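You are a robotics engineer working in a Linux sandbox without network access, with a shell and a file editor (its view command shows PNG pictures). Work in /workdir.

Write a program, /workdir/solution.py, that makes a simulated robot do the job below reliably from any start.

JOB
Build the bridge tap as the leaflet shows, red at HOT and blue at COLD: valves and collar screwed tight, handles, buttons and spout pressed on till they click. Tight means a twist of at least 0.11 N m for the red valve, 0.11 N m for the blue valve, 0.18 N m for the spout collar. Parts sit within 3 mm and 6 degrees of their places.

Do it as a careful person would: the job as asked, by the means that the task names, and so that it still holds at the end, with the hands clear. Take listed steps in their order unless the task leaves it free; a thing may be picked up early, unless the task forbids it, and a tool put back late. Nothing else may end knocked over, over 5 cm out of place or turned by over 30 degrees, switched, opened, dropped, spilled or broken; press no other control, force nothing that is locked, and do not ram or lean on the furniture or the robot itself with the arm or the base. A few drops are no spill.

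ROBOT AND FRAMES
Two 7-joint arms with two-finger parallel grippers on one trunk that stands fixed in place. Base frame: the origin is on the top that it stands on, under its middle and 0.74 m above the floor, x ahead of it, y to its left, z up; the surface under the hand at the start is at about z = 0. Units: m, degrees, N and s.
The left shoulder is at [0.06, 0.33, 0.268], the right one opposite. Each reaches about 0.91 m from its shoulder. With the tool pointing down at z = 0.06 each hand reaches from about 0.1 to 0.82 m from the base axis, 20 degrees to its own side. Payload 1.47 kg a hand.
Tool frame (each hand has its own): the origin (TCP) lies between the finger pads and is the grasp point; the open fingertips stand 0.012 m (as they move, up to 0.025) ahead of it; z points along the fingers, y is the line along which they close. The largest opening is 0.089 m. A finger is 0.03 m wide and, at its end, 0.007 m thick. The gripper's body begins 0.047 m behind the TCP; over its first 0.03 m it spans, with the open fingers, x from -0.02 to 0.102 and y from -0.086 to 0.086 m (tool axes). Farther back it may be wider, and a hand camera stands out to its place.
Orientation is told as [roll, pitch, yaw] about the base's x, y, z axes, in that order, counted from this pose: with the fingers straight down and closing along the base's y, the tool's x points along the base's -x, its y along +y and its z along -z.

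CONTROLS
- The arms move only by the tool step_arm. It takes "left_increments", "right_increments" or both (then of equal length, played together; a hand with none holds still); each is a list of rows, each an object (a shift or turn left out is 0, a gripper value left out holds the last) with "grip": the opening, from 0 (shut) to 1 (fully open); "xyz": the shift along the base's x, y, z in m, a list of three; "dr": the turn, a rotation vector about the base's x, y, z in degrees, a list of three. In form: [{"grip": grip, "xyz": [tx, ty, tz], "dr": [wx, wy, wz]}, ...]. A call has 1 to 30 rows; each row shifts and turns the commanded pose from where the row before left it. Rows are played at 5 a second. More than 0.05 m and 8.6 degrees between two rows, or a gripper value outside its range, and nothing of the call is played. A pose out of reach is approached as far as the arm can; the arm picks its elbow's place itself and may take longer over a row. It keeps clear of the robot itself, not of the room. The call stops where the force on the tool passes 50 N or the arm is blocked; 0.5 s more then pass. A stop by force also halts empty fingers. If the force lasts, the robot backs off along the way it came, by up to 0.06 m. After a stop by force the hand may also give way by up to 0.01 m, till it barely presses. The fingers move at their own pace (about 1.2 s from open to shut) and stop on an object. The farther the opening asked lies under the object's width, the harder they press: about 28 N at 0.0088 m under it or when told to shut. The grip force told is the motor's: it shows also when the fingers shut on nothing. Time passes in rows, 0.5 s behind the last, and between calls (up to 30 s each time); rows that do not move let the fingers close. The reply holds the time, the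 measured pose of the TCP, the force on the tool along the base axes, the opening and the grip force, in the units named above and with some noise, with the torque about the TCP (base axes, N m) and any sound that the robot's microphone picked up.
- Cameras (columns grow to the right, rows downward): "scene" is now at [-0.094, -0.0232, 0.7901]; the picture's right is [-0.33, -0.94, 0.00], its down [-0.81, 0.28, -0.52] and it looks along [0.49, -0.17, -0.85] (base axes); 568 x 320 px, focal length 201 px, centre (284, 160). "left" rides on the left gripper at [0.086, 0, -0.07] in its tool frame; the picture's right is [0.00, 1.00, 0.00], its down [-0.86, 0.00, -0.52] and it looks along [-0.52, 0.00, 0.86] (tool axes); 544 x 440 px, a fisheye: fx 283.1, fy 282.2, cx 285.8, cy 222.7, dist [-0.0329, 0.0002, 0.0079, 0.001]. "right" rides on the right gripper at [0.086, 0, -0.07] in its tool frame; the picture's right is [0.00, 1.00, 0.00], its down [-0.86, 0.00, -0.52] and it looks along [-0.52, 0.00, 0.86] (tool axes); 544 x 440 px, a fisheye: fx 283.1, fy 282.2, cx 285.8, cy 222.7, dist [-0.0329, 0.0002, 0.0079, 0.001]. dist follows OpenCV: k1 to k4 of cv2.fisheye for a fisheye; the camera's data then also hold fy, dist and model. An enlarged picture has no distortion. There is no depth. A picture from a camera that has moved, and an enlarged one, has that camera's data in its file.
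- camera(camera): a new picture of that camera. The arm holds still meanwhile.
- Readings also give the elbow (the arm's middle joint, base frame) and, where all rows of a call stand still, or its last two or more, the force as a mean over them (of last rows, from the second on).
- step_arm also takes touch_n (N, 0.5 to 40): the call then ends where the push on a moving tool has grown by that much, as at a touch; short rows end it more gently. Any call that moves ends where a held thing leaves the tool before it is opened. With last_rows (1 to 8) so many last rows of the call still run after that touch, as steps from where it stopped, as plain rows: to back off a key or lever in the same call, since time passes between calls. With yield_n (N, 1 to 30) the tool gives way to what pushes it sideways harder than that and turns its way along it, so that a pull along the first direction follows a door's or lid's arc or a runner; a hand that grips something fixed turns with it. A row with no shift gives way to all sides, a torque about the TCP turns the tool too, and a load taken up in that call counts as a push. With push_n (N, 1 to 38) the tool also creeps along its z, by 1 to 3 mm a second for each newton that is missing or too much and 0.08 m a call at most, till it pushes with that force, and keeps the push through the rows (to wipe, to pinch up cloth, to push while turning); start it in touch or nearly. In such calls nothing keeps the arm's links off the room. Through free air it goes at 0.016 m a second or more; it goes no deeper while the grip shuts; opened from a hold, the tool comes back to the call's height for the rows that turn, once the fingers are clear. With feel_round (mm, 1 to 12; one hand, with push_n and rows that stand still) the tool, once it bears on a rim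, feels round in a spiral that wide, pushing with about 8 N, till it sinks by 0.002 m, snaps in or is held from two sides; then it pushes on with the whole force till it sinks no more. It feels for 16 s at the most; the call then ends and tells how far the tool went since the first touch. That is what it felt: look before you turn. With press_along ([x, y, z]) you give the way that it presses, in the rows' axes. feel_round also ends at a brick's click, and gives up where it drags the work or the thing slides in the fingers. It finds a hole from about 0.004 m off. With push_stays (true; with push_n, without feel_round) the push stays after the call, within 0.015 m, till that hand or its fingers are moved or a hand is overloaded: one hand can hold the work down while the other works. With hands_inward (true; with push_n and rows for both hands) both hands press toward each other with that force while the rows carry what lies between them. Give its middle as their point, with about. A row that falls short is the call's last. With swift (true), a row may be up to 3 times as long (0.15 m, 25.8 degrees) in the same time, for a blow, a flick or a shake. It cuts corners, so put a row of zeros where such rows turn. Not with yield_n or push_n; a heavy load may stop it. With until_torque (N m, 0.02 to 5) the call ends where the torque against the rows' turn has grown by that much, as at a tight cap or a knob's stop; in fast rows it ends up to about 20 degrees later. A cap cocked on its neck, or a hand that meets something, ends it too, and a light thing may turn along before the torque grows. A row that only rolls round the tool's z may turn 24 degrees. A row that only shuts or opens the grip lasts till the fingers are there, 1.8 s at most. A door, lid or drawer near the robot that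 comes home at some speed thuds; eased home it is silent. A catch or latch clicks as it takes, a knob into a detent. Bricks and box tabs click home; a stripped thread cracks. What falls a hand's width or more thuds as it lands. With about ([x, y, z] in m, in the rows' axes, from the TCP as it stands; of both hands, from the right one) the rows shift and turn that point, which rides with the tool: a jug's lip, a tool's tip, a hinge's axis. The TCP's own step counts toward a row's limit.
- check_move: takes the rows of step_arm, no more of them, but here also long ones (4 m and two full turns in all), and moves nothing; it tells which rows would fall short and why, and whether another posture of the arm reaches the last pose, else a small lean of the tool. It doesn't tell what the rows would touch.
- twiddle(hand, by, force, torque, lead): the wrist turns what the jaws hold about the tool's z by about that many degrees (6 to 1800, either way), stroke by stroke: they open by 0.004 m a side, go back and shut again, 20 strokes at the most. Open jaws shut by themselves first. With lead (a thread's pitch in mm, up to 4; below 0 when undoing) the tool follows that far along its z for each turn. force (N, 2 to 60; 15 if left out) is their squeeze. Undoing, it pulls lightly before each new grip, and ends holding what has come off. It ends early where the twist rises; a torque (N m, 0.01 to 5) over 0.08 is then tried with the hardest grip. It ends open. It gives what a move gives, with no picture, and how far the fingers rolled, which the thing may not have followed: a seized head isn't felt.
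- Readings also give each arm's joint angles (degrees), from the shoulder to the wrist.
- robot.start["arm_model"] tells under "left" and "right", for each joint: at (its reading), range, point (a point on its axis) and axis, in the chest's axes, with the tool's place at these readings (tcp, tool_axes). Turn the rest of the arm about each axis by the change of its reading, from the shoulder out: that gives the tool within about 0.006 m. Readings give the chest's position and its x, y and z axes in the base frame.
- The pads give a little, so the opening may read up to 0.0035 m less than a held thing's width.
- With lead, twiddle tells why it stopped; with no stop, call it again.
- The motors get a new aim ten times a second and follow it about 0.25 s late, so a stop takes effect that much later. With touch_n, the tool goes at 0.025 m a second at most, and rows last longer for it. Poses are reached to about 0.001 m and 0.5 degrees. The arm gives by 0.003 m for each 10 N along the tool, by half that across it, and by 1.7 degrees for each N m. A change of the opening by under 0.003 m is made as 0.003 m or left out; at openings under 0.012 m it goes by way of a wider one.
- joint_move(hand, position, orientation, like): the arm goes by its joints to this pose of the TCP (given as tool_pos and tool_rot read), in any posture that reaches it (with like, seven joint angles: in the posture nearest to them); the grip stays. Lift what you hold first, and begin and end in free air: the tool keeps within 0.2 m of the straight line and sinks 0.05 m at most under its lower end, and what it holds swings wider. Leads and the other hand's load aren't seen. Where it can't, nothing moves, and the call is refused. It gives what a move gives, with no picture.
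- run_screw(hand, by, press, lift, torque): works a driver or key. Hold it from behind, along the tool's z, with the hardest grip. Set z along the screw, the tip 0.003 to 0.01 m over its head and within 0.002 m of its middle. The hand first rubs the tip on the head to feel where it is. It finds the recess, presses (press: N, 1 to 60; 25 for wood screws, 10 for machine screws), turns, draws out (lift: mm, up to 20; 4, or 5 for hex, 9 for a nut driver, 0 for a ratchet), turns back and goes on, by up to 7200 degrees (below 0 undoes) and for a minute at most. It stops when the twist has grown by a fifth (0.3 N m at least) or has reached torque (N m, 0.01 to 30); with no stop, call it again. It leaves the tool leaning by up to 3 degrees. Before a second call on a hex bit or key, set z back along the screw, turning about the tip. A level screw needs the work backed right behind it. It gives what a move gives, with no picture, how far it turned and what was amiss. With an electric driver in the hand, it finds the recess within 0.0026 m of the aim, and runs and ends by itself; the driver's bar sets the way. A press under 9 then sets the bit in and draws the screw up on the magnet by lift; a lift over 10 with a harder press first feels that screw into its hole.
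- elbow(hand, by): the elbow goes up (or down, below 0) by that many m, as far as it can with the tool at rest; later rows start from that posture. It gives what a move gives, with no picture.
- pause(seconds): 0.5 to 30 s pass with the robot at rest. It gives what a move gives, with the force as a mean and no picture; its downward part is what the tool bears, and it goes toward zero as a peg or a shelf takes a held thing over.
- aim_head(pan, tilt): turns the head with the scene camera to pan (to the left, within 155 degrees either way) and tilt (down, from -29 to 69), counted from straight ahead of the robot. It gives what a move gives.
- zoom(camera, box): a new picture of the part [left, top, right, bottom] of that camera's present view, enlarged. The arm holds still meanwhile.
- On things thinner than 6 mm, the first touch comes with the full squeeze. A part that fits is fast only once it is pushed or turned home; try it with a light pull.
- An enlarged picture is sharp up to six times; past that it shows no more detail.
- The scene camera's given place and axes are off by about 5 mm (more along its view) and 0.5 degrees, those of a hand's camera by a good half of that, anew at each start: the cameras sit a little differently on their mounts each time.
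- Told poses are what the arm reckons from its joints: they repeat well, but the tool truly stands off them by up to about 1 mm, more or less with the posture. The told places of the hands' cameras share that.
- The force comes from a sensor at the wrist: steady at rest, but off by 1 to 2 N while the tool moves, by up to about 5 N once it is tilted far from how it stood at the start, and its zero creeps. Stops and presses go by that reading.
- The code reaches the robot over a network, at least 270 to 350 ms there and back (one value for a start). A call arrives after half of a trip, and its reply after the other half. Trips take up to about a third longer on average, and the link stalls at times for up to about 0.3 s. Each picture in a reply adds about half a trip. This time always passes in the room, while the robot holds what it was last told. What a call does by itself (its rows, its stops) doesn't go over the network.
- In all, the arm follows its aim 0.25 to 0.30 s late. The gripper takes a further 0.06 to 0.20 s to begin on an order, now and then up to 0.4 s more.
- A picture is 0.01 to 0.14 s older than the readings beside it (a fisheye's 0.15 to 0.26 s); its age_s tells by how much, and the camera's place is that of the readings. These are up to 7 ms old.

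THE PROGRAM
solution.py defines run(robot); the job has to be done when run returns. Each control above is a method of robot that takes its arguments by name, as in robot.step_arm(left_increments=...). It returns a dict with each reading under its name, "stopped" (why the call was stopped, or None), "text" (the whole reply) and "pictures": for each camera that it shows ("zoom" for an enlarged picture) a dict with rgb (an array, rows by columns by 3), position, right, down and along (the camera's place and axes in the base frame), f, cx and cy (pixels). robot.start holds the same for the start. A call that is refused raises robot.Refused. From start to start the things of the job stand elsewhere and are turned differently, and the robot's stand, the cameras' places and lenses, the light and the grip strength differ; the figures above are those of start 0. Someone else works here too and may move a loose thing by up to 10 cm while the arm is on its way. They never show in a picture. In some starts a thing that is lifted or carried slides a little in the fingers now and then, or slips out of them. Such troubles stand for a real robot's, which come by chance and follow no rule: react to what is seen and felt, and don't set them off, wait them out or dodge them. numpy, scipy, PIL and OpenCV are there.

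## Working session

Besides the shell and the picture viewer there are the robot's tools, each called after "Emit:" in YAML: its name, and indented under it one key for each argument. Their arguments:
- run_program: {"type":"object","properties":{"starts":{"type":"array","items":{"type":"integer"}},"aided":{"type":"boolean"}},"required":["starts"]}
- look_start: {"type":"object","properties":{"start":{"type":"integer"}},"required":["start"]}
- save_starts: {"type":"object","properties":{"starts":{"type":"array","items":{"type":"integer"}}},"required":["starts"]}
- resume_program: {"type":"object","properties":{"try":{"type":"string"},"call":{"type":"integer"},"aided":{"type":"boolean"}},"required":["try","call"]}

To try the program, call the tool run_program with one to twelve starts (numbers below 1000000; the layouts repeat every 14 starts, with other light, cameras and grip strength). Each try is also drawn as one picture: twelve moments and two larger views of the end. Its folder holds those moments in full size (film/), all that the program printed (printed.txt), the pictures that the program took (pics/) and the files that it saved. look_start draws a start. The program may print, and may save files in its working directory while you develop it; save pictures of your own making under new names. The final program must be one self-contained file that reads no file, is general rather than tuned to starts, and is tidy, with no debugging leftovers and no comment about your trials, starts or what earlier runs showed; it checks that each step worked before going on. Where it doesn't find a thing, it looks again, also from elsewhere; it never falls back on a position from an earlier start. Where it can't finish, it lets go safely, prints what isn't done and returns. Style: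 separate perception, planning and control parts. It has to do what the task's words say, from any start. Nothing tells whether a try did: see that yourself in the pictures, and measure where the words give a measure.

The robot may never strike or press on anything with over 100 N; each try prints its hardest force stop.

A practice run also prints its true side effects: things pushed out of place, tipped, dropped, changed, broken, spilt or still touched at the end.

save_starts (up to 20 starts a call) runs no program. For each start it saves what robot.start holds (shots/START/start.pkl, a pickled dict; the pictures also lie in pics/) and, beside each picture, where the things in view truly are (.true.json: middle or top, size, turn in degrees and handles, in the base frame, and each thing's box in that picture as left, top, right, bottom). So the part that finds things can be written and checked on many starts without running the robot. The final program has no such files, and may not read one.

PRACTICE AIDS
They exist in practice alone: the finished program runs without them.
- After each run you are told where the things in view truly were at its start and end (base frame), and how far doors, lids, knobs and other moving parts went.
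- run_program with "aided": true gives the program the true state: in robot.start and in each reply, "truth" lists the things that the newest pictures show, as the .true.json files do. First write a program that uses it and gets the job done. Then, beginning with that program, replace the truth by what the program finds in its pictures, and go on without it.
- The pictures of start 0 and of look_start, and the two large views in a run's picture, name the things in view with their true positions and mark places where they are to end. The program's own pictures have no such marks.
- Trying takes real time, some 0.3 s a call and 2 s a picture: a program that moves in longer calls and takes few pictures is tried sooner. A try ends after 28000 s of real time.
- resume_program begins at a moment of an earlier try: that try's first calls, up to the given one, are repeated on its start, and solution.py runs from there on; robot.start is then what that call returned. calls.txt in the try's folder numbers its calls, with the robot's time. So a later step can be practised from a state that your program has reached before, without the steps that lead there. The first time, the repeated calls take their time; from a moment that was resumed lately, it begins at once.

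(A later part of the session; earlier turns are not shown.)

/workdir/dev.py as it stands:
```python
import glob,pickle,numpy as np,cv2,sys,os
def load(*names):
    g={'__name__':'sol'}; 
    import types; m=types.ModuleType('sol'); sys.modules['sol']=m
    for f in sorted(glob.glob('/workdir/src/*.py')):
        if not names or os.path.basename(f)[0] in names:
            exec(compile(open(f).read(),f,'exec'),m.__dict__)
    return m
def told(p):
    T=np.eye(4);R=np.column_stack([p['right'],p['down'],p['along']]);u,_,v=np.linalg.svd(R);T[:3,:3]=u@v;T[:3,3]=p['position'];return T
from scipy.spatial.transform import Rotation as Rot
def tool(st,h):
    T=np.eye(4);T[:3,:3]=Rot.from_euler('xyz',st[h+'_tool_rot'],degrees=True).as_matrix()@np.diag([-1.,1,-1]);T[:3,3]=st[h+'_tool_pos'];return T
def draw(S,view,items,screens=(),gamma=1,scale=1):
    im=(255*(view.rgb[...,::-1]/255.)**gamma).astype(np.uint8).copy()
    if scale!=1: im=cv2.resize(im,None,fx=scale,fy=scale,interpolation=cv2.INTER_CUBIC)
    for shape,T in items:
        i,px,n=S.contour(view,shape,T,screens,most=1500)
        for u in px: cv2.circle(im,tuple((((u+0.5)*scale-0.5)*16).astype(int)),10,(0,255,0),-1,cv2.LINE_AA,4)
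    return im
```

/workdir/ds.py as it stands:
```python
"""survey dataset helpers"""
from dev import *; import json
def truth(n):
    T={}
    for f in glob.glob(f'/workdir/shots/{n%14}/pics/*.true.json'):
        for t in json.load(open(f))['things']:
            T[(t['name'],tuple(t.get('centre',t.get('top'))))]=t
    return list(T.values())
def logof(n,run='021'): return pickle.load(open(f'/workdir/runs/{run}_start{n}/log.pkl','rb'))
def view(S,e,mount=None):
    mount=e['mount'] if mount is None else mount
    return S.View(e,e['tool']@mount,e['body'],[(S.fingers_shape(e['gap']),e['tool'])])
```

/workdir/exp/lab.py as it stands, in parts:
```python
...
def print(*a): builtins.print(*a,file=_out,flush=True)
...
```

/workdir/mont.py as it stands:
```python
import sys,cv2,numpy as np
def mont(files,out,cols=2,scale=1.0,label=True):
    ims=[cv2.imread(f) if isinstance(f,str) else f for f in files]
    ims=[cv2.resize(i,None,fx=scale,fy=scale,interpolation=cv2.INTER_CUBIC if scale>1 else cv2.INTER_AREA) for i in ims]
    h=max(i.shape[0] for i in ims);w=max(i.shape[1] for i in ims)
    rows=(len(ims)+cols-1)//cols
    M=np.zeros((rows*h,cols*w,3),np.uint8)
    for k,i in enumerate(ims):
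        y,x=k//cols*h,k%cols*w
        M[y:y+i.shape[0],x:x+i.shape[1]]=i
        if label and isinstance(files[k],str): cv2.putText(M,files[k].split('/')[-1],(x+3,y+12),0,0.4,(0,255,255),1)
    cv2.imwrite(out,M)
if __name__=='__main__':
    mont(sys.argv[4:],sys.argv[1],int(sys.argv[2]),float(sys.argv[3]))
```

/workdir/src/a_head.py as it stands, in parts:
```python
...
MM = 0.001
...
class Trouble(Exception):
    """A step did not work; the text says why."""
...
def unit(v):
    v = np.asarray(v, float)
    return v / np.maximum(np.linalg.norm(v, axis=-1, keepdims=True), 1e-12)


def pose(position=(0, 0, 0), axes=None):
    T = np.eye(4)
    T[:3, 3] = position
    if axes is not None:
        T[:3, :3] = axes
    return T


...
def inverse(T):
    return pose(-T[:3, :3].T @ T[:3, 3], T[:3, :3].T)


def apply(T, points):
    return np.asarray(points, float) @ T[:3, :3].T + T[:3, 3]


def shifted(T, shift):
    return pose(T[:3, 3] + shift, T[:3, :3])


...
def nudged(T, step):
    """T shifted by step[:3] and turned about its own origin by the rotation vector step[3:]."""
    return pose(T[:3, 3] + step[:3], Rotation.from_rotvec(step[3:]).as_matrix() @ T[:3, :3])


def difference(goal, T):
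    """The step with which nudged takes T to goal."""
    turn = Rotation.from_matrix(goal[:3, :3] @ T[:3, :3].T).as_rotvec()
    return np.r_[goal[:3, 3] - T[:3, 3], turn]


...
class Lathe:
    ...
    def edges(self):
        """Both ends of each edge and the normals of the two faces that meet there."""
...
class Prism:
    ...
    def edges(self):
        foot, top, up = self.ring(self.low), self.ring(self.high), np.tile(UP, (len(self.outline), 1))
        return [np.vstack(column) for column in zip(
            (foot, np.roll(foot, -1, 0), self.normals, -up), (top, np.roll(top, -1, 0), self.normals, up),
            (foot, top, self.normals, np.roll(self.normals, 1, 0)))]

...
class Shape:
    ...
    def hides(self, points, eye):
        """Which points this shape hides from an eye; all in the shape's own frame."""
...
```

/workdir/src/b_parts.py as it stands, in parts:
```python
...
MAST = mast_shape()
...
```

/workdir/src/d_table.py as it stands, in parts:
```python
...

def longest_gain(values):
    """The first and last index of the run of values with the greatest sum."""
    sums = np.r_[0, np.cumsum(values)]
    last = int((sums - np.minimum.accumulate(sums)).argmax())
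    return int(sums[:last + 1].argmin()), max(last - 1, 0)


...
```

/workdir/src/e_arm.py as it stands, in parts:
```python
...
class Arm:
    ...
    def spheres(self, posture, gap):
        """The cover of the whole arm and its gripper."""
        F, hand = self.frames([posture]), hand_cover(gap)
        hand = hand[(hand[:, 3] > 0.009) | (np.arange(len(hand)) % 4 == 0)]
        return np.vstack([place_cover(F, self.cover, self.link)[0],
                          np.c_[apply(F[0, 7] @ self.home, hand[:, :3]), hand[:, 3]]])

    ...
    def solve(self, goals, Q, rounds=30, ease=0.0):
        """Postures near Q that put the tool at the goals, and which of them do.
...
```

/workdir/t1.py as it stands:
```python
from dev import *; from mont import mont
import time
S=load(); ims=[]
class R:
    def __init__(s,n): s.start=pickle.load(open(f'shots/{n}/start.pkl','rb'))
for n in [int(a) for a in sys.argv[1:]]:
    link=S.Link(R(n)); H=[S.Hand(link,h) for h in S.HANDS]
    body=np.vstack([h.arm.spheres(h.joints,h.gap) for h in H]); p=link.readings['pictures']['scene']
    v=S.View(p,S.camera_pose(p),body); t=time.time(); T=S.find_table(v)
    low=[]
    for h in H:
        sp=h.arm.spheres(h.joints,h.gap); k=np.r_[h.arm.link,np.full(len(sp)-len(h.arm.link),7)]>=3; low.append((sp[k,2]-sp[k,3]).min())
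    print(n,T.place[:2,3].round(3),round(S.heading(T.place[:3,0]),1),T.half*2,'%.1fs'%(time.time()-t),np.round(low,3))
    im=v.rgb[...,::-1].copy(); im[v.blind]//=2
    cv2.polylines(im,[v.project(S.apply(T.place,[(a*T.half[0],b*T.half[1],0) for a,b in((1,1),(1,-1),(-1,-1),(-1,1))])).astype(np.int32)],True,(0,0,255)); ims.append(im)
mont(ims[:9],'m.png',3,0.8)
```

View /workdir/m.png

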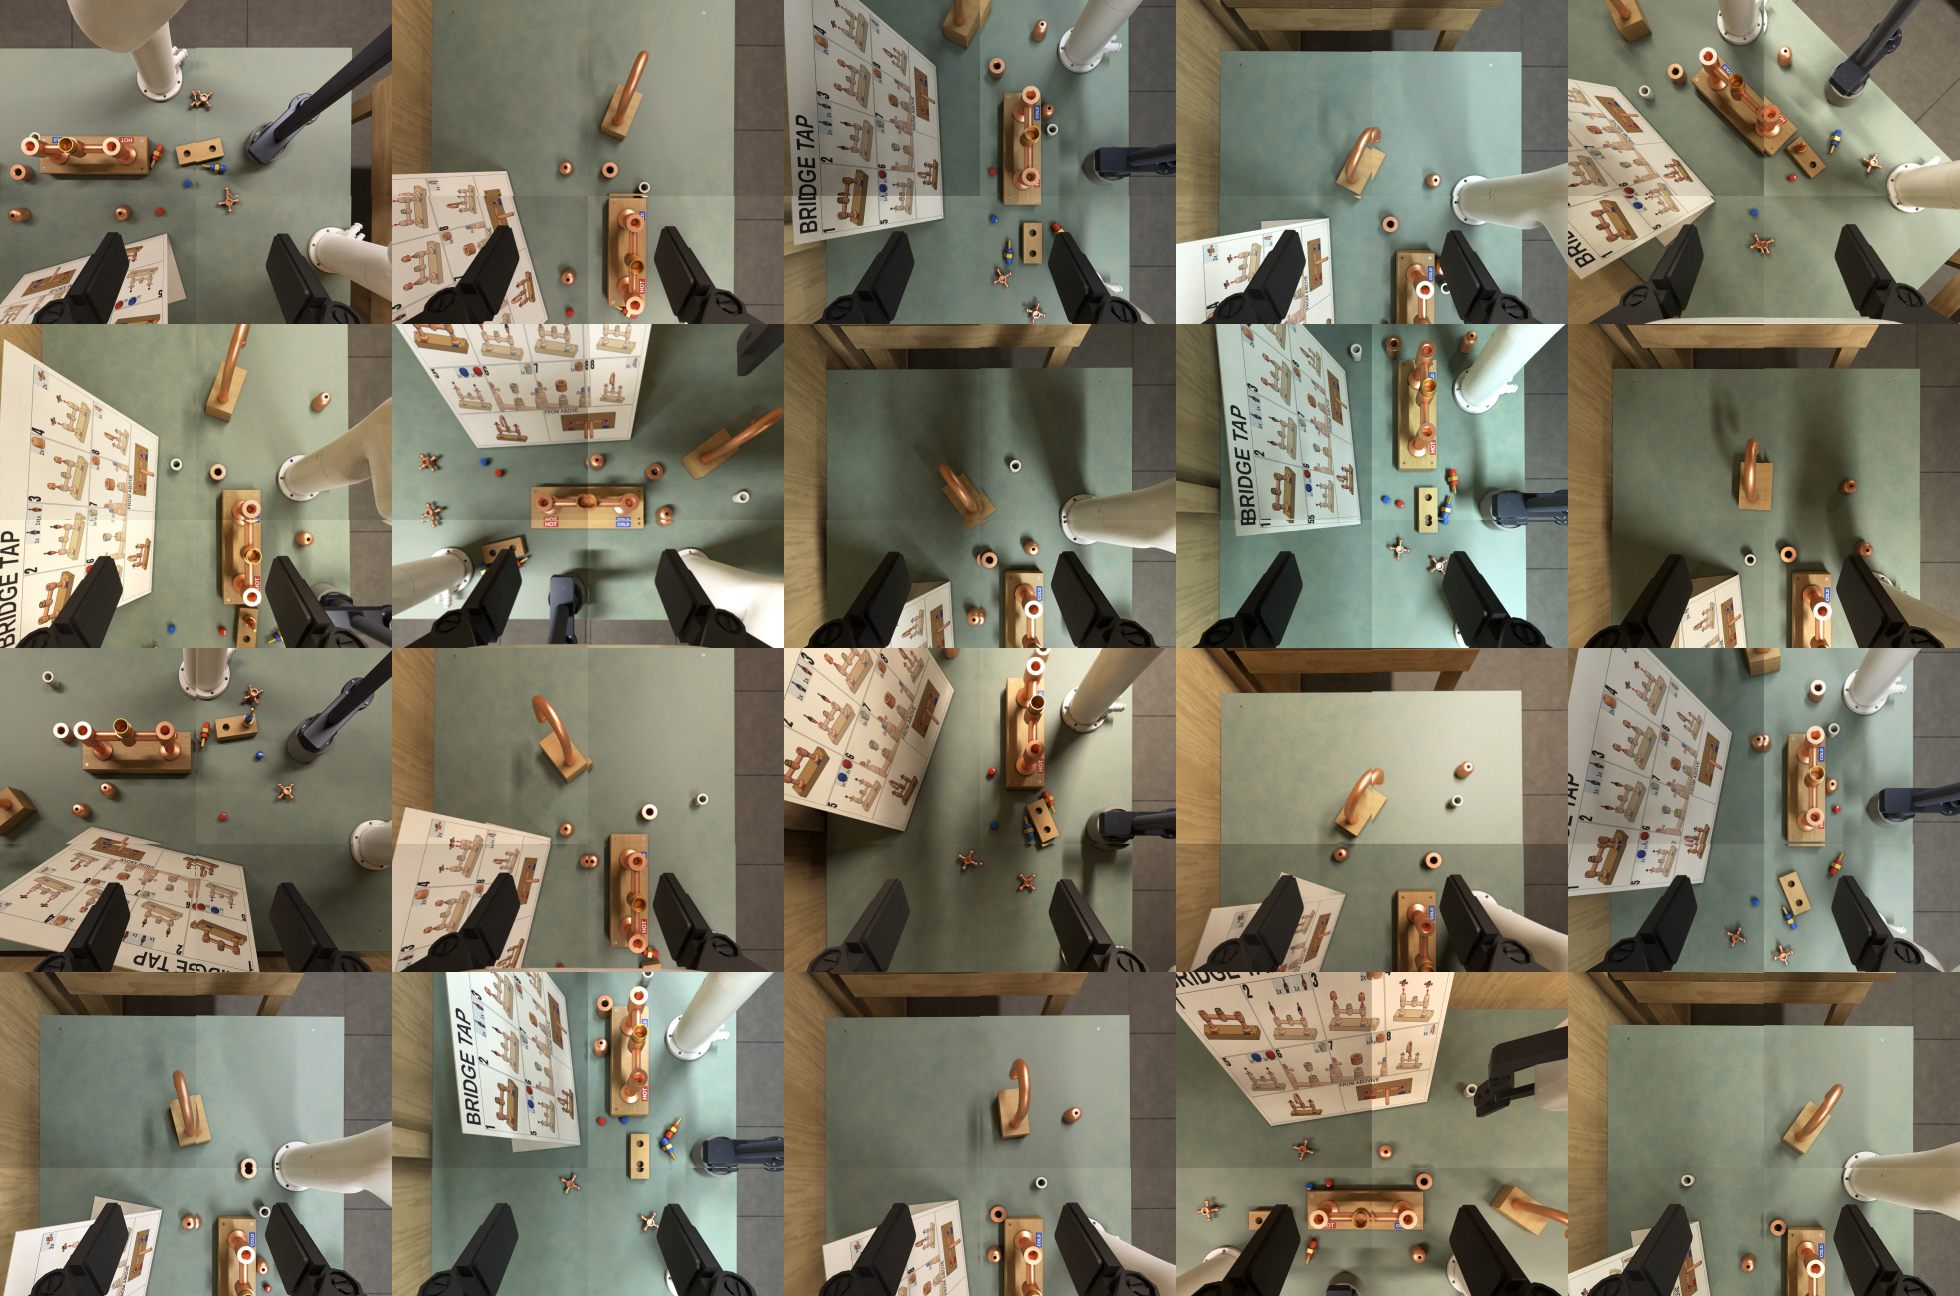

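Emit:
save_starts:
  starts: [14]

```text
shots/14: start.pkl, pics/000_scene.true.json, pics/000_right.true.json, pics/000_left.true.json
```

```bash
cd /workdir && python3 t1.py 14 0 && cp m.png m1.png && python3 - <<'EOF'
from ds import *; from mont import mont
ims=[]
for n in (16,18,20,22,25):
    L=logof(n)['log']
    ims+=[e['rgb'][...,::-1] for e in L if e['tag']=='finger']
mont(ims,'m.png',6,0.5)
EOF
```

```text
14 [ 0.443 -0.244] 44.5 [0.84 1.26] 0.4s [0.367 0.362]
0 [ 0.42  -0.227] 44.0 [0.84 1.34] 0.4s [0.366 0.339]
```

View /workdir/m1.png

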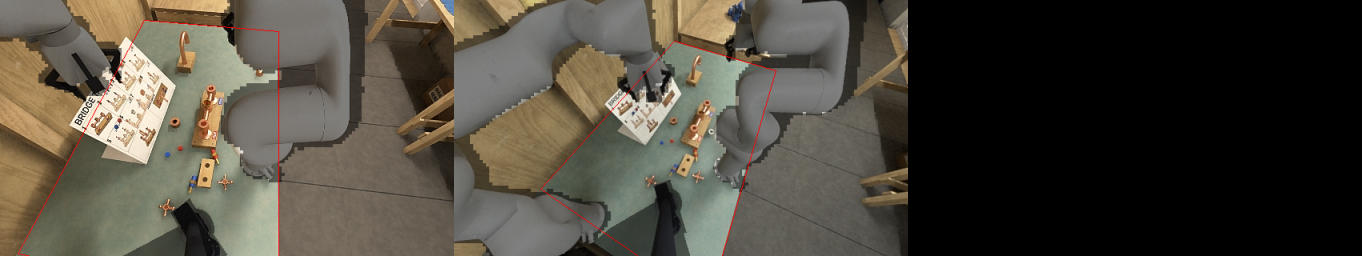

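View /workdir/m.png

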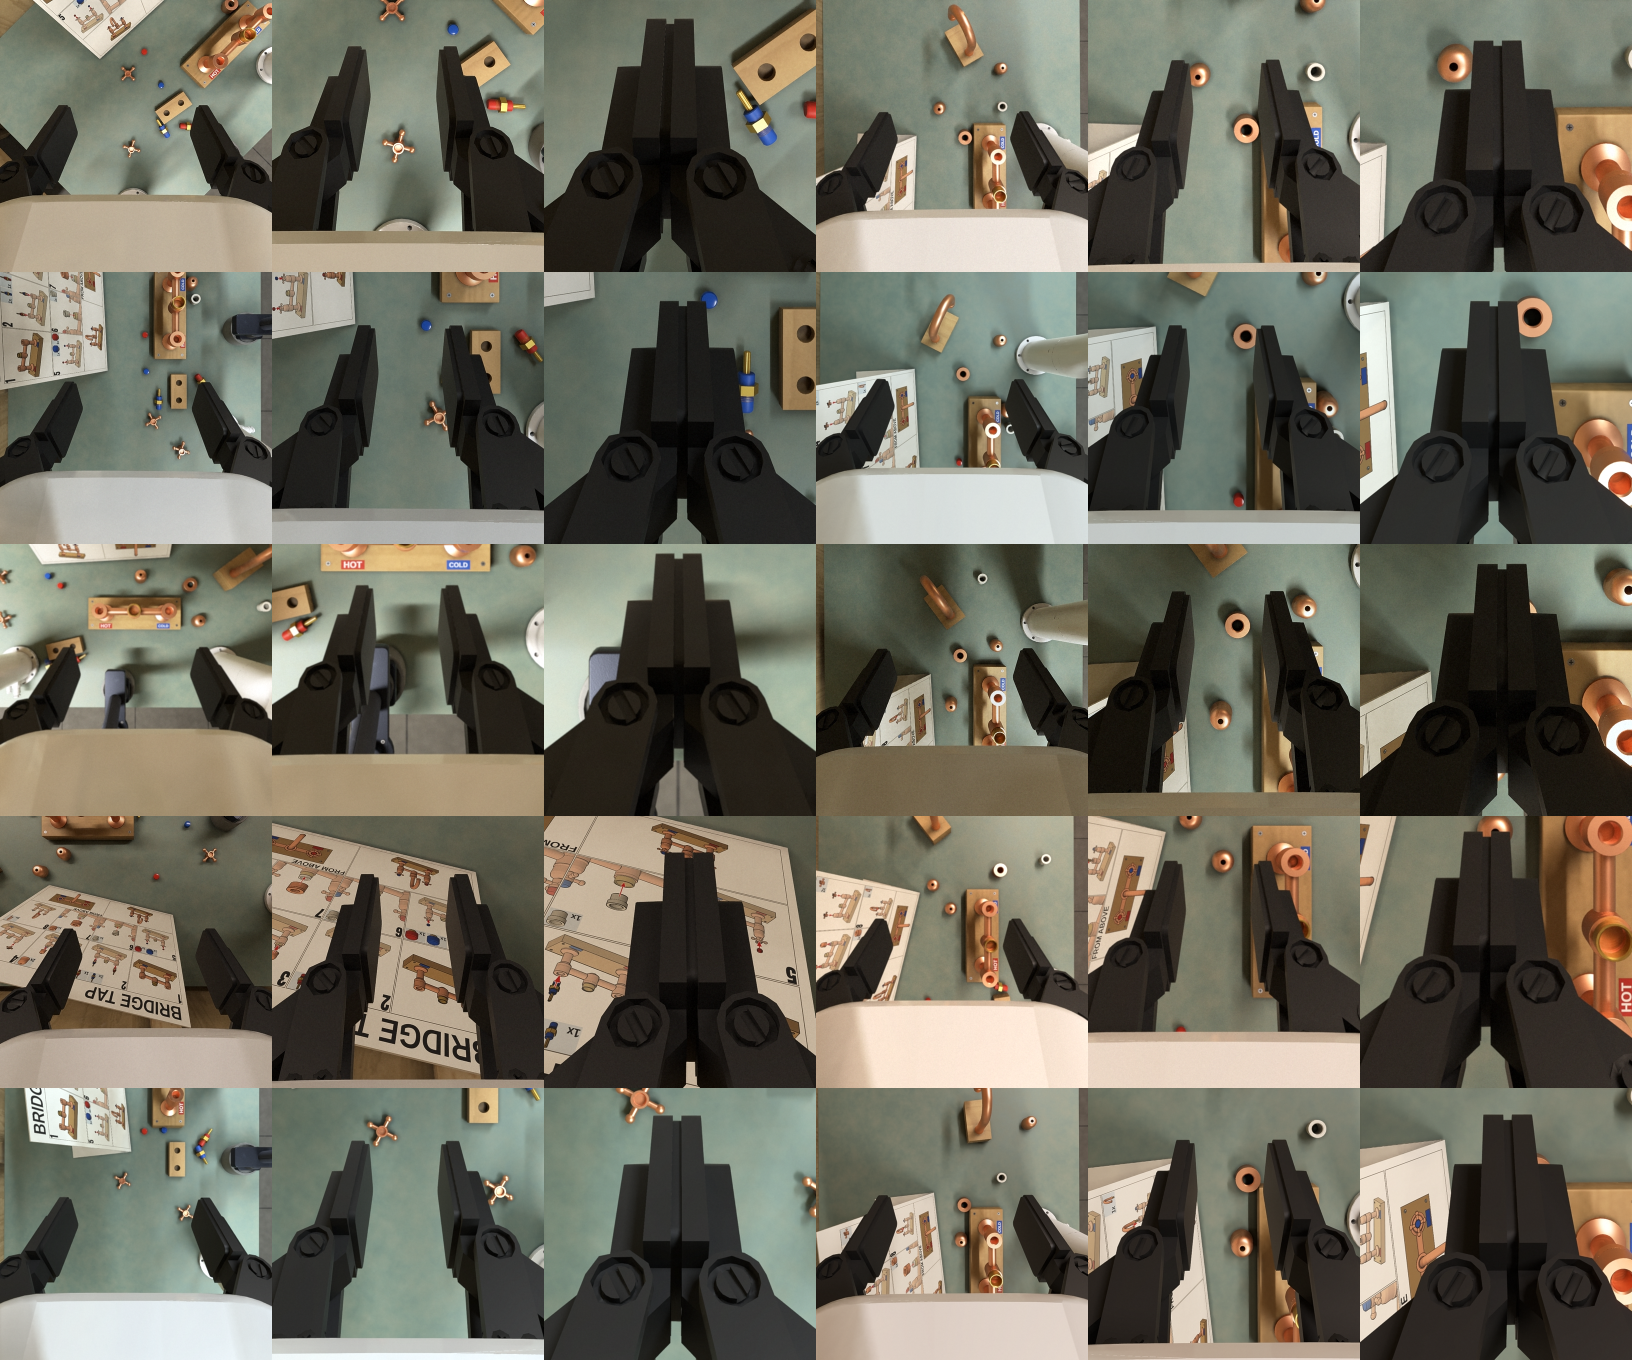

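```bash
cd /workdir && cat calib.py c3.py | head -80; cat exp/lab.py | head -70
```

```text
import numpy as np
def solve(S,build,P,free,reaches,prior=None,verbose=True,most=400):
    """build(P)->list of (view, camera, shape, T, screens); P dict of floats (mm/deg)."""
    P=dict(P); P0=dict(P)
    for reach in reaches:
        items=build(P); obs=[]
        for view,cam,shape,T,scr in items:
            view.camera=cam
            idx,px,n=S.contour(view,shape,T,scr,most=most)
            if len(idx)==0: obs.append(None); continue
            off,w=S.nearest_edges(view,px,n,max(reach,2))
            obs.append((idx,px+n*off[:,None],n,w))
        def res(items):
            out=[]
            for (view,cam,shape,T,scr),o in zip(items,obs):
                if o is None: continue
                view.camera=cam
                out.append(((view.project(S.apply(T,shape.points[o[0]]))-o[1])*o[2]).sum(1))
            return np.concatenate(out)
        r=res(items); w0=np.concatenate([o[3] for o in obs if o is not None])
        J=[]
        for k in free:
            Q=dict(P);Q[k]+=1e-4;J.append((res(build(Q))-r)/1e-4)
        J=np.array(J).T; d=np.zeros(len(free))
        lam=np.array([(prior or {}).get(k,1e-2) for k in free]); cur=np.array([P[k]-P0[k] for k in free])
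        for it in range(6):
            e=r+J@d; c=max(0.5,reach/3); w=w0/(1+(e/c)**2)**2
            H=(J*w[:,None]).T@J+np.diag(lam)
            d=-np.linalg.solve(H+1e-1*np.eye(len(free)),(J*w[:,None]).T@r+lam*cur)
        for k,v in zip(free,d): P[k]+=v
        e=r+J@d
        if verbose: print('reach',reach,'n',len(r),'median |e| %.3f'%np.median(abs(e[w0>0.3])),'inl %.2f'%np.mean((abs(e)<1)&(w0>0.2)))
    for view,cam,*_ in build(P): view.camera=cam
    return P
def fmt(P): return ' '.join(f'{k}={v:.2f}' for k,v in P.items())
from dev import *; import calib,json
from mont import mont
S=load('a','c')
L=[l for l in pickle.load(open('runs/005_start1/log.pkl','rb')) if l['tag'][:7] in('fingerL','fingerR') and l['tag'][7:]!='0']
a=np.array([-0.5172,0,0.8559]);M0=S.pose([0.086,0,-0.07],np.column_stack([[0,1,0],np.cross(S.unit(a),[0,1,0]),S.unit(a)]))
V=[S.View(l['pic'],np.eye(4)) for l in L]
gaps={'1':88.8,'0.75':66.8,'0.5':44.7,'0.35':30.9,'0.2':18.1,'0':0}
def fingers(P,g):
    tip=55*np.sqrt(1-((g/2-9)/55)**2)-29.9+P['dz']; h=g/2+P['dy']; ps=[]
    pl=S.turned([1,0,0],90)
    for s in(-1,1):
        ps.append(S.Prism(S.rectangle(-P['px'],P['px'],tip-P['p1'],tip-P['p0'],P['pr']),s*h,s*(h+P['py']),pl))
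        ps.append(S.Prism(S.rectangle(-P['fx'],P['fx'],tip-P['f1'],tip,P['fr']),s*(h+P['py']),s*(h+P['fy']),pl))
        ps.append(S.Prism(S.rectangle(-P['bx'],P['bx'],tip-38,tip-P['bz']),s*(h+P['fy']),s*(h+P['by']),pl))
    return S.Shape(ps,0.001)
P=dict(dz=0,dy=0,px=15,p0=1,p1=38.5,pr=3,py=2,fx=16,f1=40,fr=3.5,fy=6.2,bx=10,by=12,bz=13,tx=-0.03,ty=0.14,tz=0,rx=-0.035,ry=-0.13,rz=-0.28)
for k,g in gaps.items(): P['g'+k]=g
_c=S.contour
def only(view,shape,T,scr=(),most=400):
    S.contour=_c; i,px,n=S.outline(view,shape,T,scr,most); S.contour=only
    tip=shape.points[:,2].max(); p=shape.points[i]
    k=(p[:,2]>tip-0.024)|((shape.owner[i]%3==0)&(p[:,2]>tip-0.034))
    return i[k],px[k],n[k]
S.contour=only
def build(P):
    M=S.nudged(M0,np.r_[np.array([P['tx'],P['ty'],P['tz']])/1000,np.radians([P['rx'],P['ry'],P['rz']])])
    return [(v,M,fingers(P,P['g'+l['tag'][7:]]),np.eye(4),()) for v,l in zip(V,L)]
P=calib.solve(S,build,P,['dz','px','p0','p1','fx','fy','fr','pr','bx','by','bz'],[12,10,8,6],prior={k:1 for k in P})
P=calib.solve(S,build,P,[k for k in P if k[0] not in 'tr' and k not in('dy','p1','f1')],[6,4,3,2],prior={k:1 for k in P})
print(calib.fmt(P))
P2=calib.solve(S,build,P,['tx','ty','tz','rx','ry','rz'],[3,2,2],prior={k:1 for k in P});print(calib.fmt(P2))
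mont([draw(S,it[0],[it[2:4]],gamma=0.5) for it in [build(P)[i] for i in (0,5,8)]],'m.png',3)
import builtins,pickle,time
_out=open('out.txt','w')
def print(*a): builtins.print(*a,file=_out,flush=True)
np.set_printoptions(precision=4,suppress=True,linewidth=200)
KINDS={k.name:k for k in (TAP,LEAFLET,VALVE_BLOCK,SPOUT_BLOCK,RED_VALVE,BLUE_VALVE,SHROUD,HANDLE,RED_BUTTON,BLUE_BUTTON,BUSH,COLLAR,SPOUT)}
def from_truth(name,c,yaw,tilt=0):
    k=KINDS[name]; R=spin(UP,yaw)
    if 'valve' in name and k in (RED_VALVE,BLUE_VALVE):
        if tilt>45: R=R@spin((1,0,0),90)
        return Thing(k,pose(np.array(c)-R[:,2]*0.033,R))
    if k is SPOUT:
        R=spin(UP,yaw-90); return Thing(k,pose(np.array([c[0],c[1],0.006])-R[:,0]*0.053,R@spin((0,1,0),2)))
    if k is SPOUT_BLOCK: R=spin(UP,yaw-90)
    if k is LEAFLET: R=spin(UP,yaw+90)
    return Thing(k,pose([c[0],c[1],0],R))
START1=[('blue index button',(0.291,0.095,0.008),-177),('blue valve',(0.115,0.192,0.012),-179,90),('cross handle',(0.226,0.371,0.011),-83),('cross handle',(0.379,0.111,0.011),74),
 ('leaflet',(0.573,0.011,0.133),-81),('nylon bush',(0.535,-0.325,0.013),41),('red index button',(0.299,0.042,0.008),-1),('red valve',(0.113,0.092,0.012),-107,90),('spout block',(0.231,-0.453,0.02),-35),
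 ('spout collar',(0.305,-0.199,0.013),147),('swan neck spout',(0.219,-0.471,0.092),-35),('valve block',(0.2,0.2,0.01),-90),('valve shroud',(0.108,-0.185,0.016),39),('valve shroud',(0.371,-0.097,0.016),42)]
class Lab:
    def __init__(s,robot,arm_start=None):
        s.link=Link(robot); s.log=[]
        now=dict(robot.start); robot.start=pickle.load(open('/workdir/shots/1/start.pkl','rb')); s.link.readings=dict(robot.start)
        s.H={h:Hand(s.link,h) for h in HANDS}; s.link.readings.update(now); s.rng=np.random.default_rng(0)
        s.table=Table(pose((0.33,-0.05,0)),0.84,1.4); s.tap=Thing(TAP,pose((0.23,-0.05,0)))
        s.things=[s.tap]+[from_truth(*t) for t in START1]
    def get(s,kind,i=0): return [t for t in s.things if t.kind is kind][i]
    def space(s,h,gap=None,without=(),load=None):
        o=s.H['left' if h.side=='right' else 'right']
        return Space(h.arm,o.arm.spheres(o.joints,o.gap),s.table.blocks()+blocks_of([t for t in s.things if t not in without]),h.gap if gap is None else gap,load)
    def show(s,h,tag='',r=None):
        R=s.link.readings; T=h.tool
        print(tag,h.side[0],'t',R['t'],T[:3,3],R[h.side+'_tool_rot'],'F',h.force,'M',h.reading('moment'),'gap',h.gap,R[h.side+'_grasp_force'],'q',h.joints,'STOP' if R['stopped'] else '',R['stopped'] or '')
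        if r is not None:
            print('    ',{k:v for k,v in r.items() if not k.startswith(('left_','right_','chest','head')) and k not in('text','pictures','t','stopped','truth','arm_model')}, '|', r['text'].split('\nt:')[0][:400] if not r['text'].startswith('t:') else '')
    def travel(s,h,q,goal=None,**k):
        t=time.time(); route=s.space(h,**k).route(h.joints,q,s.rng); print('route',None if route is None else len(route),'%.1f s'%(time.time()-t))
        h.follow(route,goal); s.show(h,'travel'); print('   posture err',np.round(h.joints-q,1))
    def go(s,h,chains,**k):
        t=time.time(); Q,c=s.space(h,**k).postures(chains,h.joints); i=c.argmin(); print('go: feasible',np.isfinite(c).sum(),'of',len(c),'best',i,c[i],'%.1f s'%(time.time()-t))
        assert np.isfinite(c[i]); s.travel(h,Q[i],chains[i][0],**{a:b for a,b in k.items() if a!='without' or k.get('load') is not None}); return chains[i]
    def park(s,h):
        sg=np.sign(h.arm.shoulder[1]); s.go(h,[[pose(h.arm.shoulder*[1,1,0]+level(sg*70)*0.3+UP*0.4,spin(UP,sg*70)@TOOL_DOWN)]])
    def shot(s,h,tag,P,rad):
        v=h.look(np.array(P,float),rad); s.log.append(dict(tag=tag,hand=h.side,rgb=v.rgb,f=v.f,cx=v.centre[0]+.5,cy=v.centre[1]+.5,tool=v.camera@inverse(h.mount),mount=h.mount,gap=h.gap)); s.save(); return v
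    def scene(s,tag,P,half=24):
        p=s.link.call('camera',camera='scene')['pictures']['scene'] if not hasattr(s,'sc') else s.sc; s.sc=p
        d=np.array(P)-p['position']; u=np.array([p['cx'],p['cy']])+p['f']*np.array([d@p['right'],d@p['down']])/(d@p['along'])
        s.link.call('zoom',camera='scene',box=[int(u[0]-half*2),int(u[1]-half*1.1),int(u[0]+half*2),int(u[1]+half*1.1)])
    def save(s): pickle.dump(s.log,open('log.pkl','wb'))
    def watch(s,h,P,dist=0.2,els=(25,),pref=None):
        ch=[]
        for el in els:
            for az in range(0,360,20):
                a=-(level(az)*np.cos(np.radians(el))+UP*np.sin(np.radians(el)))
                ch.append([pose(np.array(P)-a*dist,axes_from(a,np.cross(UP,a)))@inverse(MOUNT)])
        return s.go(h,np.array(ch))
def grasp(tip_height,gap,az=0,tilt=0,x=0.0):
    """tool pose in the part frame: from the top, fingertips at this height"""
    return turned(UP,az)@pose(UP*tip_height,TOOL_DOWN@spin((0,1,0),tilt))@pose((x,0,-fingertip(gap)))
_call=Link.call
def _loud(self,name,**k):
    R=_call(self,name,**k)
    if R.get('heard'): print('   HEARD',R['heard'],'in',name,R.get('t'))
    return R
Link.call=_loud
```

```bash
cd /workdir && cat > src/c_vision.py <<'EOF'
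# ======================================================================
# PERCEPTION
# ======================================================================

class View:
    """A picture without distortion, with its camera's pose (x right, y down, z along).

    body holds spheres that covered the robot when it was taken, screens the shapes and poses
    of the fingers in front of the camera, and ground the tone that the table has for this camera.
    """

    def __init__(self, picture, camera, body=np.zeros((0, 4)), screens=(), ground=None):
        self.rgb, self.camera, self.body, self.screens = picture["rgb"], camera, body, tuple(screens)
        self.f, self.centre = picture["f"], np.array([picture["cx"], picture["cy"]]) - 0.5
        self.size, self.ground, self.slopes = np.array(self.rgb.shape[1::-1]), ground, {}

    @property
    def eye(self):
        return self.camera[:3, 3]

    @functools.cached_property
    def tones(self):
        """Brightness and two colour ratios, on a log scale so that shade matters little."""
        log = np.log(cv2.GaussianBlur(self.rgb.astype(np.float32), (0, 0), 0.8) + 24)
        r, g, b = np.moveaxis(log, 2, 0)
        return np.dstack([(r + g + b) / 3 * 0.6, (r - g) * 1.3, (g - b) * 0.7]).astype(np.float32)

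    def slope(self, blur):
        """The change of the tones along columns and rows over a distance of so many pixels."""
        blur = float(max(1, round(blur)))
        if blur not in self.slopes:
            soft = cv2.GaussianBlur(self.tones, (0, 0), blur)
            self.slopes[blur] = np.stack(np.gradient(soft, axis=(1, 0)), 2) * 2.5 * blur
        return self.slopes[blur]

    @functools.cached_property
    def blind(self):
        """Where the robot's arms and its mast are in the picture."""
        pixels = np.stack(np.meshgrid(*(np.arange(1.5, n, 4) for n in self.size)), -1)
        mask = blocked(self.eye, self.rays(pixels), self.body + (0, 0, 0, 0.003)).astype(np.uint8)
        mask = cv2.resize(mask, tuple(self.size), interpolation=cv2.INTER_NEAREST)
        return silhouette(self, MAST, np.eye(4), mask) > 0

    def sees(self, pixels):
        """Which pixels are in the picture and not on the robot."""
        return self.shows(pixels) & ~self.read(self.blind, pixels)

    def commonest_tone(self, pixels):
        tones = self.read(self.tones, pixels[::1 + len(pixels) // 1000])
        alike = cdist(tones * (0.1, 1, 1), tones * (0.1, 1, 1)) < 0.05
        return np.median(tones[alike[alike.sum(1).argmax()]], axis=0)

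    def project(self, points):
        p = (np.asarray(points) - self.eye) @ self.camera[:3, :3]
        return self.centre + self.f * p[..., :2] / np.maximum(p[..., 2:], 0.005)

    def rays(self, pixels):
        xy = (np.asarray(pixels, float) - self.centre) / self.f
        return unit(np.concatenate([xy, np.ones_like(xy[..., :1])], -1) @ self.camera[:3, :3].T)

    def on_level(self, pixels, z):
        """Where these pixels lie if they are at this height."""
        rays = self.rays(pixels)
        return self.eye + rays * (z - self.eye[2]) / np.minimum(rays[..., 2:], -1e-3)

    def shows(self, pixels):
        return ((pixels > 2) & (pixels < self.size - 3)).all(-1)

    def scale(self, point):
        """Pixels for each metre at this point."""
        return self.f / max((point - self.eye) @ self.camera[:3, 2], 0.02)

    def read(self, image, pixels):
        """The values of an image at the nearest pixels."""
        whole = np.clip(pixels + 0.5, 0, self.size - 1).astype(int)
        return image[whole[..., 1], whole[..., 0]]

    def sample(self, image, pixels):
        """The values of an image between pixels."""
        pixels = pixels.astype(np.float32)
        return cv2.remap(image, pixels[..., 0], pixels[..., 1], cv2.INTER_LINEAR,
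                         borderMode=cv2.BORDER_REPLICATE)


def blocked(eye, rays, spheres):
    """Which rays from an eye pass through one of the spheres."""
    towards = spheres[:, :3] - eye
    distance = np.linalg.norm(towards, axis=1)
    outside = distance > spheres[:, 3] + 0.012
    cones = np.sqrt(1 - (spheres[outside, 3] / distance[outside]) ** 2)
    return (rays @ unit(towards[outside]).T > cones).any(-1)


def stitched(views):
    """One view made of several that were taken from one place, with their exposures evened out."""
    first = views[0]
    corners = np.vstack([first.project(view.eye + view.rays([(3, 3), view.size - 4])) for view in views])
    low = np.sort(corners, 0)[len(corners) // 4 - 1]
    size = tuple((np.sort(corners, 0)[-len(corners) // 4] - low).astype(int))
    whole, filled = np.zeros(size[::-1] + (3,), np.float32), np.zeros(size[::-1], bool)
    for view in views:
        ratio = first.f / view.f
        warp = np.c_[np.eye(2) * ratio, first.centre - low - ratio * view.centre]
        part = cv2.warpAffine(view.rgb.astype(np.float32) + 1, warp, size, borderValue=(np.nan,) * 3)
        here = np.isfinite(part).all(2)
        if (here & filled).any():
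            part *= np.median(whole[here & filled] / part[here & filled], axis=0)
        whole[here & ~filled] = part[here & ~filled]
        filled |= here
    cx, cy = first.centre - low + 0.5
    return View({"rgb": whole, "f": first.f, "cx": cx, "cy": cy}, first.camera, first.body, first.screens, first.ground)


def silhouette(view, shape, T, canvas=None):
    """Marks the pixels that a shape covers."""
    canvas = np.zeros(view.rgb.shape[:2], np.uint8) if canvas is None else canvas
    for lump, _ in shape.lumps:
        lump = apply(T, lump)
        depth = (lump - view.eye) @ view.camera[:3, 2] - 0.01
        ahead = depth > 0
        if not ahead.any() or np.linalg.norm(lump.mean(0) - view.eye) < np.ptp(lump, axis=0).min() / 2:
            continue
        share = (depth[ahead, None] / (depth[ahead, None] - depth[~ahead]))[..., None]
        cuts = lump[ahead, None] * (1 - share) + lump[~ahead] * share
        corners = view.project(np.vstack([lump[ahead], cuts.reshape(-1, 3)]))
        cv2.fillConvexPoly(canvas, cv2.convexHull((corners * 8).astype(np.int32)), 1, shift=3)
    return canvas


def unhidden(view, points, screens):
    """Which points the view shows, with neither the robot nor one of these shapes before them."""
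    index = np.flatnonzero(view.sees(view.project(points)))
    for shape, place in (*screens, *view.screens):
        into = inverse(place)
        index = index[~shape.hides(apply(into, points[index]), apply(into, view.eye))]
    return index


class Trace:
    """The edges that a shape at a pose makes in a view, kept in a frame that can then be moved."""

    def __init__(self, view, shape, T, screens=(), frame=None, most=300):
        sight = apply(inverse(T), view.eye) - shape.points
        left, right = (shape.left * sight).sum(1) > 0, (shape.right * sight).sum(1) > 0
        index = np.flatnonzero((left != right) | (shape.sharp & left))
        index = index[view.sees(view.project(apply(T, shape.points[index])))]
        index = index[::1 + len(index) // (2 * most)]
        index = index[unhidden(view, apply(T, shape.points[index]), ((shape, T), *screens))]
        local = np.eye(4) if frame is None else inverse(frame) @ T
        self.view, self.scale = view, view.scale(apply(T, shape.middle))
        self.points, self.tangents = apply(local, shape.points[index]), shape.tangents[index] @ local[:3, :3].T

    def __len__(self):
        return len(self.points)

    def keep(self, chosen):
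        self.points, self.tangents = self.points[chosen], self.tangents[chosen]
        return self

    def pixels(self, T):
        return self.view.project(apply(T, self.points))

    def drawn(self, T):
        """The pixels of the edges and their normals there, for one pose of the frame or for many."""
        pixels = self.pixels(T)
        along = unit(self.view.project(apply(T, self.points + self.tangents * 1e-4)) - pixels)
        return pixels, along[..., ::-1] * (-1, 1)

    def support(self, T, blur):
        """How well the picture's edges, blurred by a length, bear out each point: 0 to 1."""
        pixels, normals = self.drawn(T)
        slope = self.view.read(self.view.slope(blur * self.scale), pixels)
        across = (slope[..., 0, :] * normals[..., :1] + slope[..., 1, :] * normals[..., 1:]) ** 2
        along = (slope[..., 0, :] * normals[..., 1:] - slope[..., 1, :] * normals[..., :1]) ** 2
        return across.sum(-1) / (across.sum(-1) + 4 * along.sum(-1) + 0.01)

    def nearest_edges(self, T, reach):
        """For each point the offset (pixels) of the likeliest edge within reach, and its weight."""
        pixels, normals = self.drawn(T)
        offsets = np.arange(-np.ceil(reach) - 2, np.ceil(reach) + 3)
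        line, along = pixels[:, None] + normals[:, None] * offsets[:, None], normals[:, None, ::-1] * (1, -1)
        tones = sum(self.view.sample(self.view.tones, line + along * s) for s in (-1.2, 0, 1.2)) / 3
        strength = np.linalg.norm(tones[:, 2:] - tones[:, :-2], axis=2)
        before, middle, after = strength[:, :-2], strength[:, 1:-1], strength[:, 2:]
        merit = np.where((middle >= before) & (middle > after), middle / (middle + 0.06), 0)
        best = (merit * np.exp(-0.7 * (offsets[2:-2] / reach) ** 2)).argmax(1)
        a, b, c, merit = (values[np.arange(len(best)), best] for values in (before, middle, after, merit))
        fraction = np.clip(0.5 * (a - c) / np.minimum(a - 2 * b + c, -1e-9), -0.5, 0.5)
        return offsets[2:-2][best] + fraction, np.where(b > 0.018, merit, 0)


def best_supported(traces, poses, blur):
    """The one of many poses at which the traces lie best on edges."""
    batches = np.array_split(np.asarray(poses), 1 + len(poses) // 500)
    sums = [sum(trace.support(batch, blur).sum(1) for trace in traces) for batch in batches]
    return poses[np.concatenate(sums).argmax()]


def fit(traces, place, count, reaches):
    """Moves the traces' frame till they lie on edges; gives its pose and the share of points that do.

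    place turns count numbers into a pose; each number is expected to stay within about 1.
    """
    traces, numbers, share = [trace for trace in traces if len(trace)], np.zeros(count), 0.0
    for reach in reaches if traces else ():
        T, rows = place(numbers), []
        moved = [place(numbers + step) for step in np.eye(count) * 0.01]
        for trace in traces:
            span = max(2.0, reach * trace.scale)
            pixels, normals = trace.drawn(T)
            slopes = ((trace.pixels(np.array(moved)) - pixels) * normals).sum(2).T / 0.01
            rows.append((*trace.nearest_edges(T, span), slopes, np.full(len(trace), span / 3)))
        offsets, merits, J, spread = (np.concatenate(column) for column in zip(*rows))
        step = np.zeros(count)
        for _ in range(6):
            weights = merits / (1 + ((offsets - J @ step) / spread) ** 2) ** 2 / (4 * spread) ** 2
            step = np.linalg.solve(J.T * weights @ J + np.eye(count), J.T * weights @ offsets - numbers)
        numbers = numbers + step
        share = float(np.mean((np.abs(offsets - J @ step) < 1.5 * spread) & (merits > 0.3)))
    return place(numbers), share


def freed(T, shifts=(), turns=(), about=(0, 0, 0)):
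    """A place function for fit: T may shift along vectors and turn by rotation vectors (degrees) about a point."""
    steps = np.array([np.r_[v, 0, 0, 0] for v in shifts] + [np.r_[0, 0, 0, np.radians(v)] for v in turns])
    pivot = pose(about)
    return (lambda numbers: nudged(T @ pivot, numbers @ steps) @ inverse(pivot)), len(steps)


def finger_trace(view):
    """The outline of the fingertips against what is behind them."""
    shape, tool = view.screens[0]
    bare = View({"rgb": view.rgb, "f": view.f, "cx": view.centre[0] + 0.5, "cy": view.centre[1] + 0.5}, view.camera)
    trace = Trace(bare, shape, tool, most=600)
    pixels, normals = trace.drawn(tool)
    covered = bare.read(silhouette(bare, shape, tool), pixels[:, None] + normals[:, None] * [[-2.5], [2.5]])
    return trace.keep((covered[:, 0] != covered[:, 1]) & (trace.points[:, 2] > shape.cloud[:, 2].max() - 0.024))


def mount_error(views):
    """How the camera truly sits, from views of the fingers at several openings: a change of its pose."""
    traces, tool, camera = [finger_trace(view) for view in views], views[0].screens[0][1], views[0].camera
    axes = camera[:3, :3].T
    shifts = np.array(list(itertools.product(range(-8, 9), range(-8, 9), range(-18, 19, 2)))) * MM @ axes
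    T = best_supported(traces, np.array([shifted(tool, shift) for shift in shifts]), 0.0006)
    T, share = fit(traces, *freed(T, axes * 0.004, axes * 0.25, apply(inverse(tool), camera[:3, 3])),
                   (0.001, 0.0006, 0.0004, 0.0003))
    if share < 0.5:
        raise Trouble("a hand's camera does not show the fingers")
    return inverse(camera) @ tool @ inverse(T) @ camera, share
EOF
python3 - <<'EOF'
import re
s=open('/workdir/src/a_head.py').read()
s=s.replace('''def apply(T, points):
    return np.asarray(points, float) @ T[:3, :3].T + T[:3, 3]
''','''def apply(T, points):
    """Points carried by one pose, or by each of many."""
    if T.ndim == 3:
        return points @ T[:, :3, :3].transpose(0, 2, 1) + T[:, None, :3, 3]
    return np.asarray(points, float) @ T[:3, :3].T + T[:3, 3]
''')
open('/workdir/src/a_head.py','w').write(s)
s=open('/workdir/src/d_table.py').read()
s=s[s.index('def longest_gain'):]
open('/workdir/src/d_table.py','w').write(s)
s=open('/workdir/dev.py').read()
s=s[:s.index('def draw')]+'''def draw(S,view,items,screens=(),gamma=1,scale=1,col=(0,255,0),im=None):
    if im is None:
        im=(255*np.clip(view.rgb[...,::-1]/255.,0,1)**gamma).astype(np.uint8).copy()
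        if scale!=1: im=cv2.resize(im,None,fx=scale,fy=scale,interpolation=cv2.INTER_CUBIC)
    for it in items:
        px=it if isinstance(it,np.ndarray) else S.Trace(view,it[0],it[1],screens,most=1500).pixels(it[1])
        for u in px: cv2.circle(im,tuple((((u+0.5)*scale-0.5)*16).astype(int)),8,col,-1,cv2.LINE_AA,4)
    return im
'''
open('/workdir/dev.py','w').write(s)
EOF
cat > t2.py <<'EOF'
from ds import *; from mont import mont; import time
S=load(); ims=[]; out={}
for n in (16,17,18,19,20,21,22,23,24,25,29):
    L=logof(n)['log']
    for h in S.HANDS:
        E=[e for e in L if e['tag']=='finger' and e['hand']==h]; V=[view(S,e) for e in E]; t=time.time()
        D,share=S.mount_error(V); d=S.difference(D,np.eye(4)); out[n,h]=E[0]['mount']@D
        print(n,h,(d[:3]*1000).round(1),np.degrees(d[3:]).round(2),round(share,2),'%.1fs'%(time.time()-t), [round(e['gap'],4) for e in E])
        if n in (22,20) and h=='left':
            for e in E:
                v=view(S,e,out[n,h]); ims.append(draw(S,v,[S.finger_trace(v).pixels(e['tool'])],gamma=0.6))
pickle.dump(out,open('mounts.pkl','wb')); mont(ims,'m.png',3)
EOF
python3 t2.py
```

```text
16 left [2.9 2.1 0.9] [-0.   -0.04 -0.03] 0.82 0.7s [0.0888, 0.0308, 0.0]
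16 right [-0.3 -3.4  1.5] [-0.    0.05  0.1 ] 0.78 0.8s [0.0888, 0.03, 0.0]
17 left [ 0.1 -1.1  1.3] [-0.02 -0.1  -0.18] 0.75 0.8s [0.0888, 0.03, 0.0]
17 right [1.3 2.7 0.2] [-0.   -0.02 -0.19] 0.69 0.9s [0.0888, 0.0305, 0.0]
18 left [-0.5 -1.2 -2.5] [ 0.   -0.05 -0.12] 0.82 1.1s [0.0889, 0.0304, 0.0]
18 right [ 0.6 -0.8 -0.8] [-0.02  0.04 -0.06] 0.8 1.0s [0.0889, 0.0297, 0.0]
19 left [-2.8  3.4 -3.7] [-0.01 -0.01  0.02] 0.76 0.8s [0.0887, 0.0304, 0.0]
19 right [1.3 0.2 7.5] [-0.02  0.02 -0.07] 0.72 0.8s [0.0887, 0.0304, 0.0]
20 left [ 0.4  2.9 -1.7] [0.02 0.03 0.06] 0.55 1.0s [0.0888, 0.0295, 0.0]
20 right [-0.9  2.2  5.2] [-0.02 -0.06  0.03] 0.76 1.1s [0.0888, 0.03, 0.0]
21 left [0.5 2.  2.7] [-0.01  0.03  0.1 ] 0.84 1.0s [0.0889, 0.03, 0.0]
21 right [0.9 0.6 7.7] [-0.03 -0.03 -0.05] 0.84 1.0s [0.0889, 0.03, 0.0]
22 left [-1.9 -2.4  2.9] [ 0.01 -0.02 -0.  ] 0.77 1.0s [0.0887, 0.0295, 0.0]
22 right [ 2.4  2.5 -1.9] [-0.    0.01 -0.01] 0.66 0.9s [0.0887, 0.0308, 0.0]
23 left [0.7 1.1 3.3] [-0.01  0.   -0.08] 0.8 0.8s [0.0889, 0.0304, 0.0]
23 right [0.4 1.4 1.1] [-0.02  0.02  0.07] 0.71 0.7s [0.0889, 0.0296, 0.0]
24 left [ 0.3  1.1 -2. ] [-0.01  0.01 -0.  ] 0.78 0.7s [0.0887, 0.0309, 0.0]
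24 right [ 0.4 -0.3  2.5] [-0.03  0.07  0.04] 0.84 0.7s [0.0887, 0.0296, 0.0]
25 left [ 1.  -0.3  2. ] [ 0.   -0.01 -0.15] 0.81 1.0s [0.0888, 0.03, 0.0]
25 right [-2.7  0.5  4.9] [-0.01 -0.01 -0.01] 0.75 1.1s [0.0888, 0.0295, 0.0]
29 left [-1.3  1.4 11.6] [-0.01 -0.1  -0.04] 0.77 0.8s [0.0888, 0.03, 0.0]
29 right [ 0.2 -0.4  5.4] [-0.    0.01 -0.13] 0.82 1.0s [0.0888, 0.03, 0.0]
```

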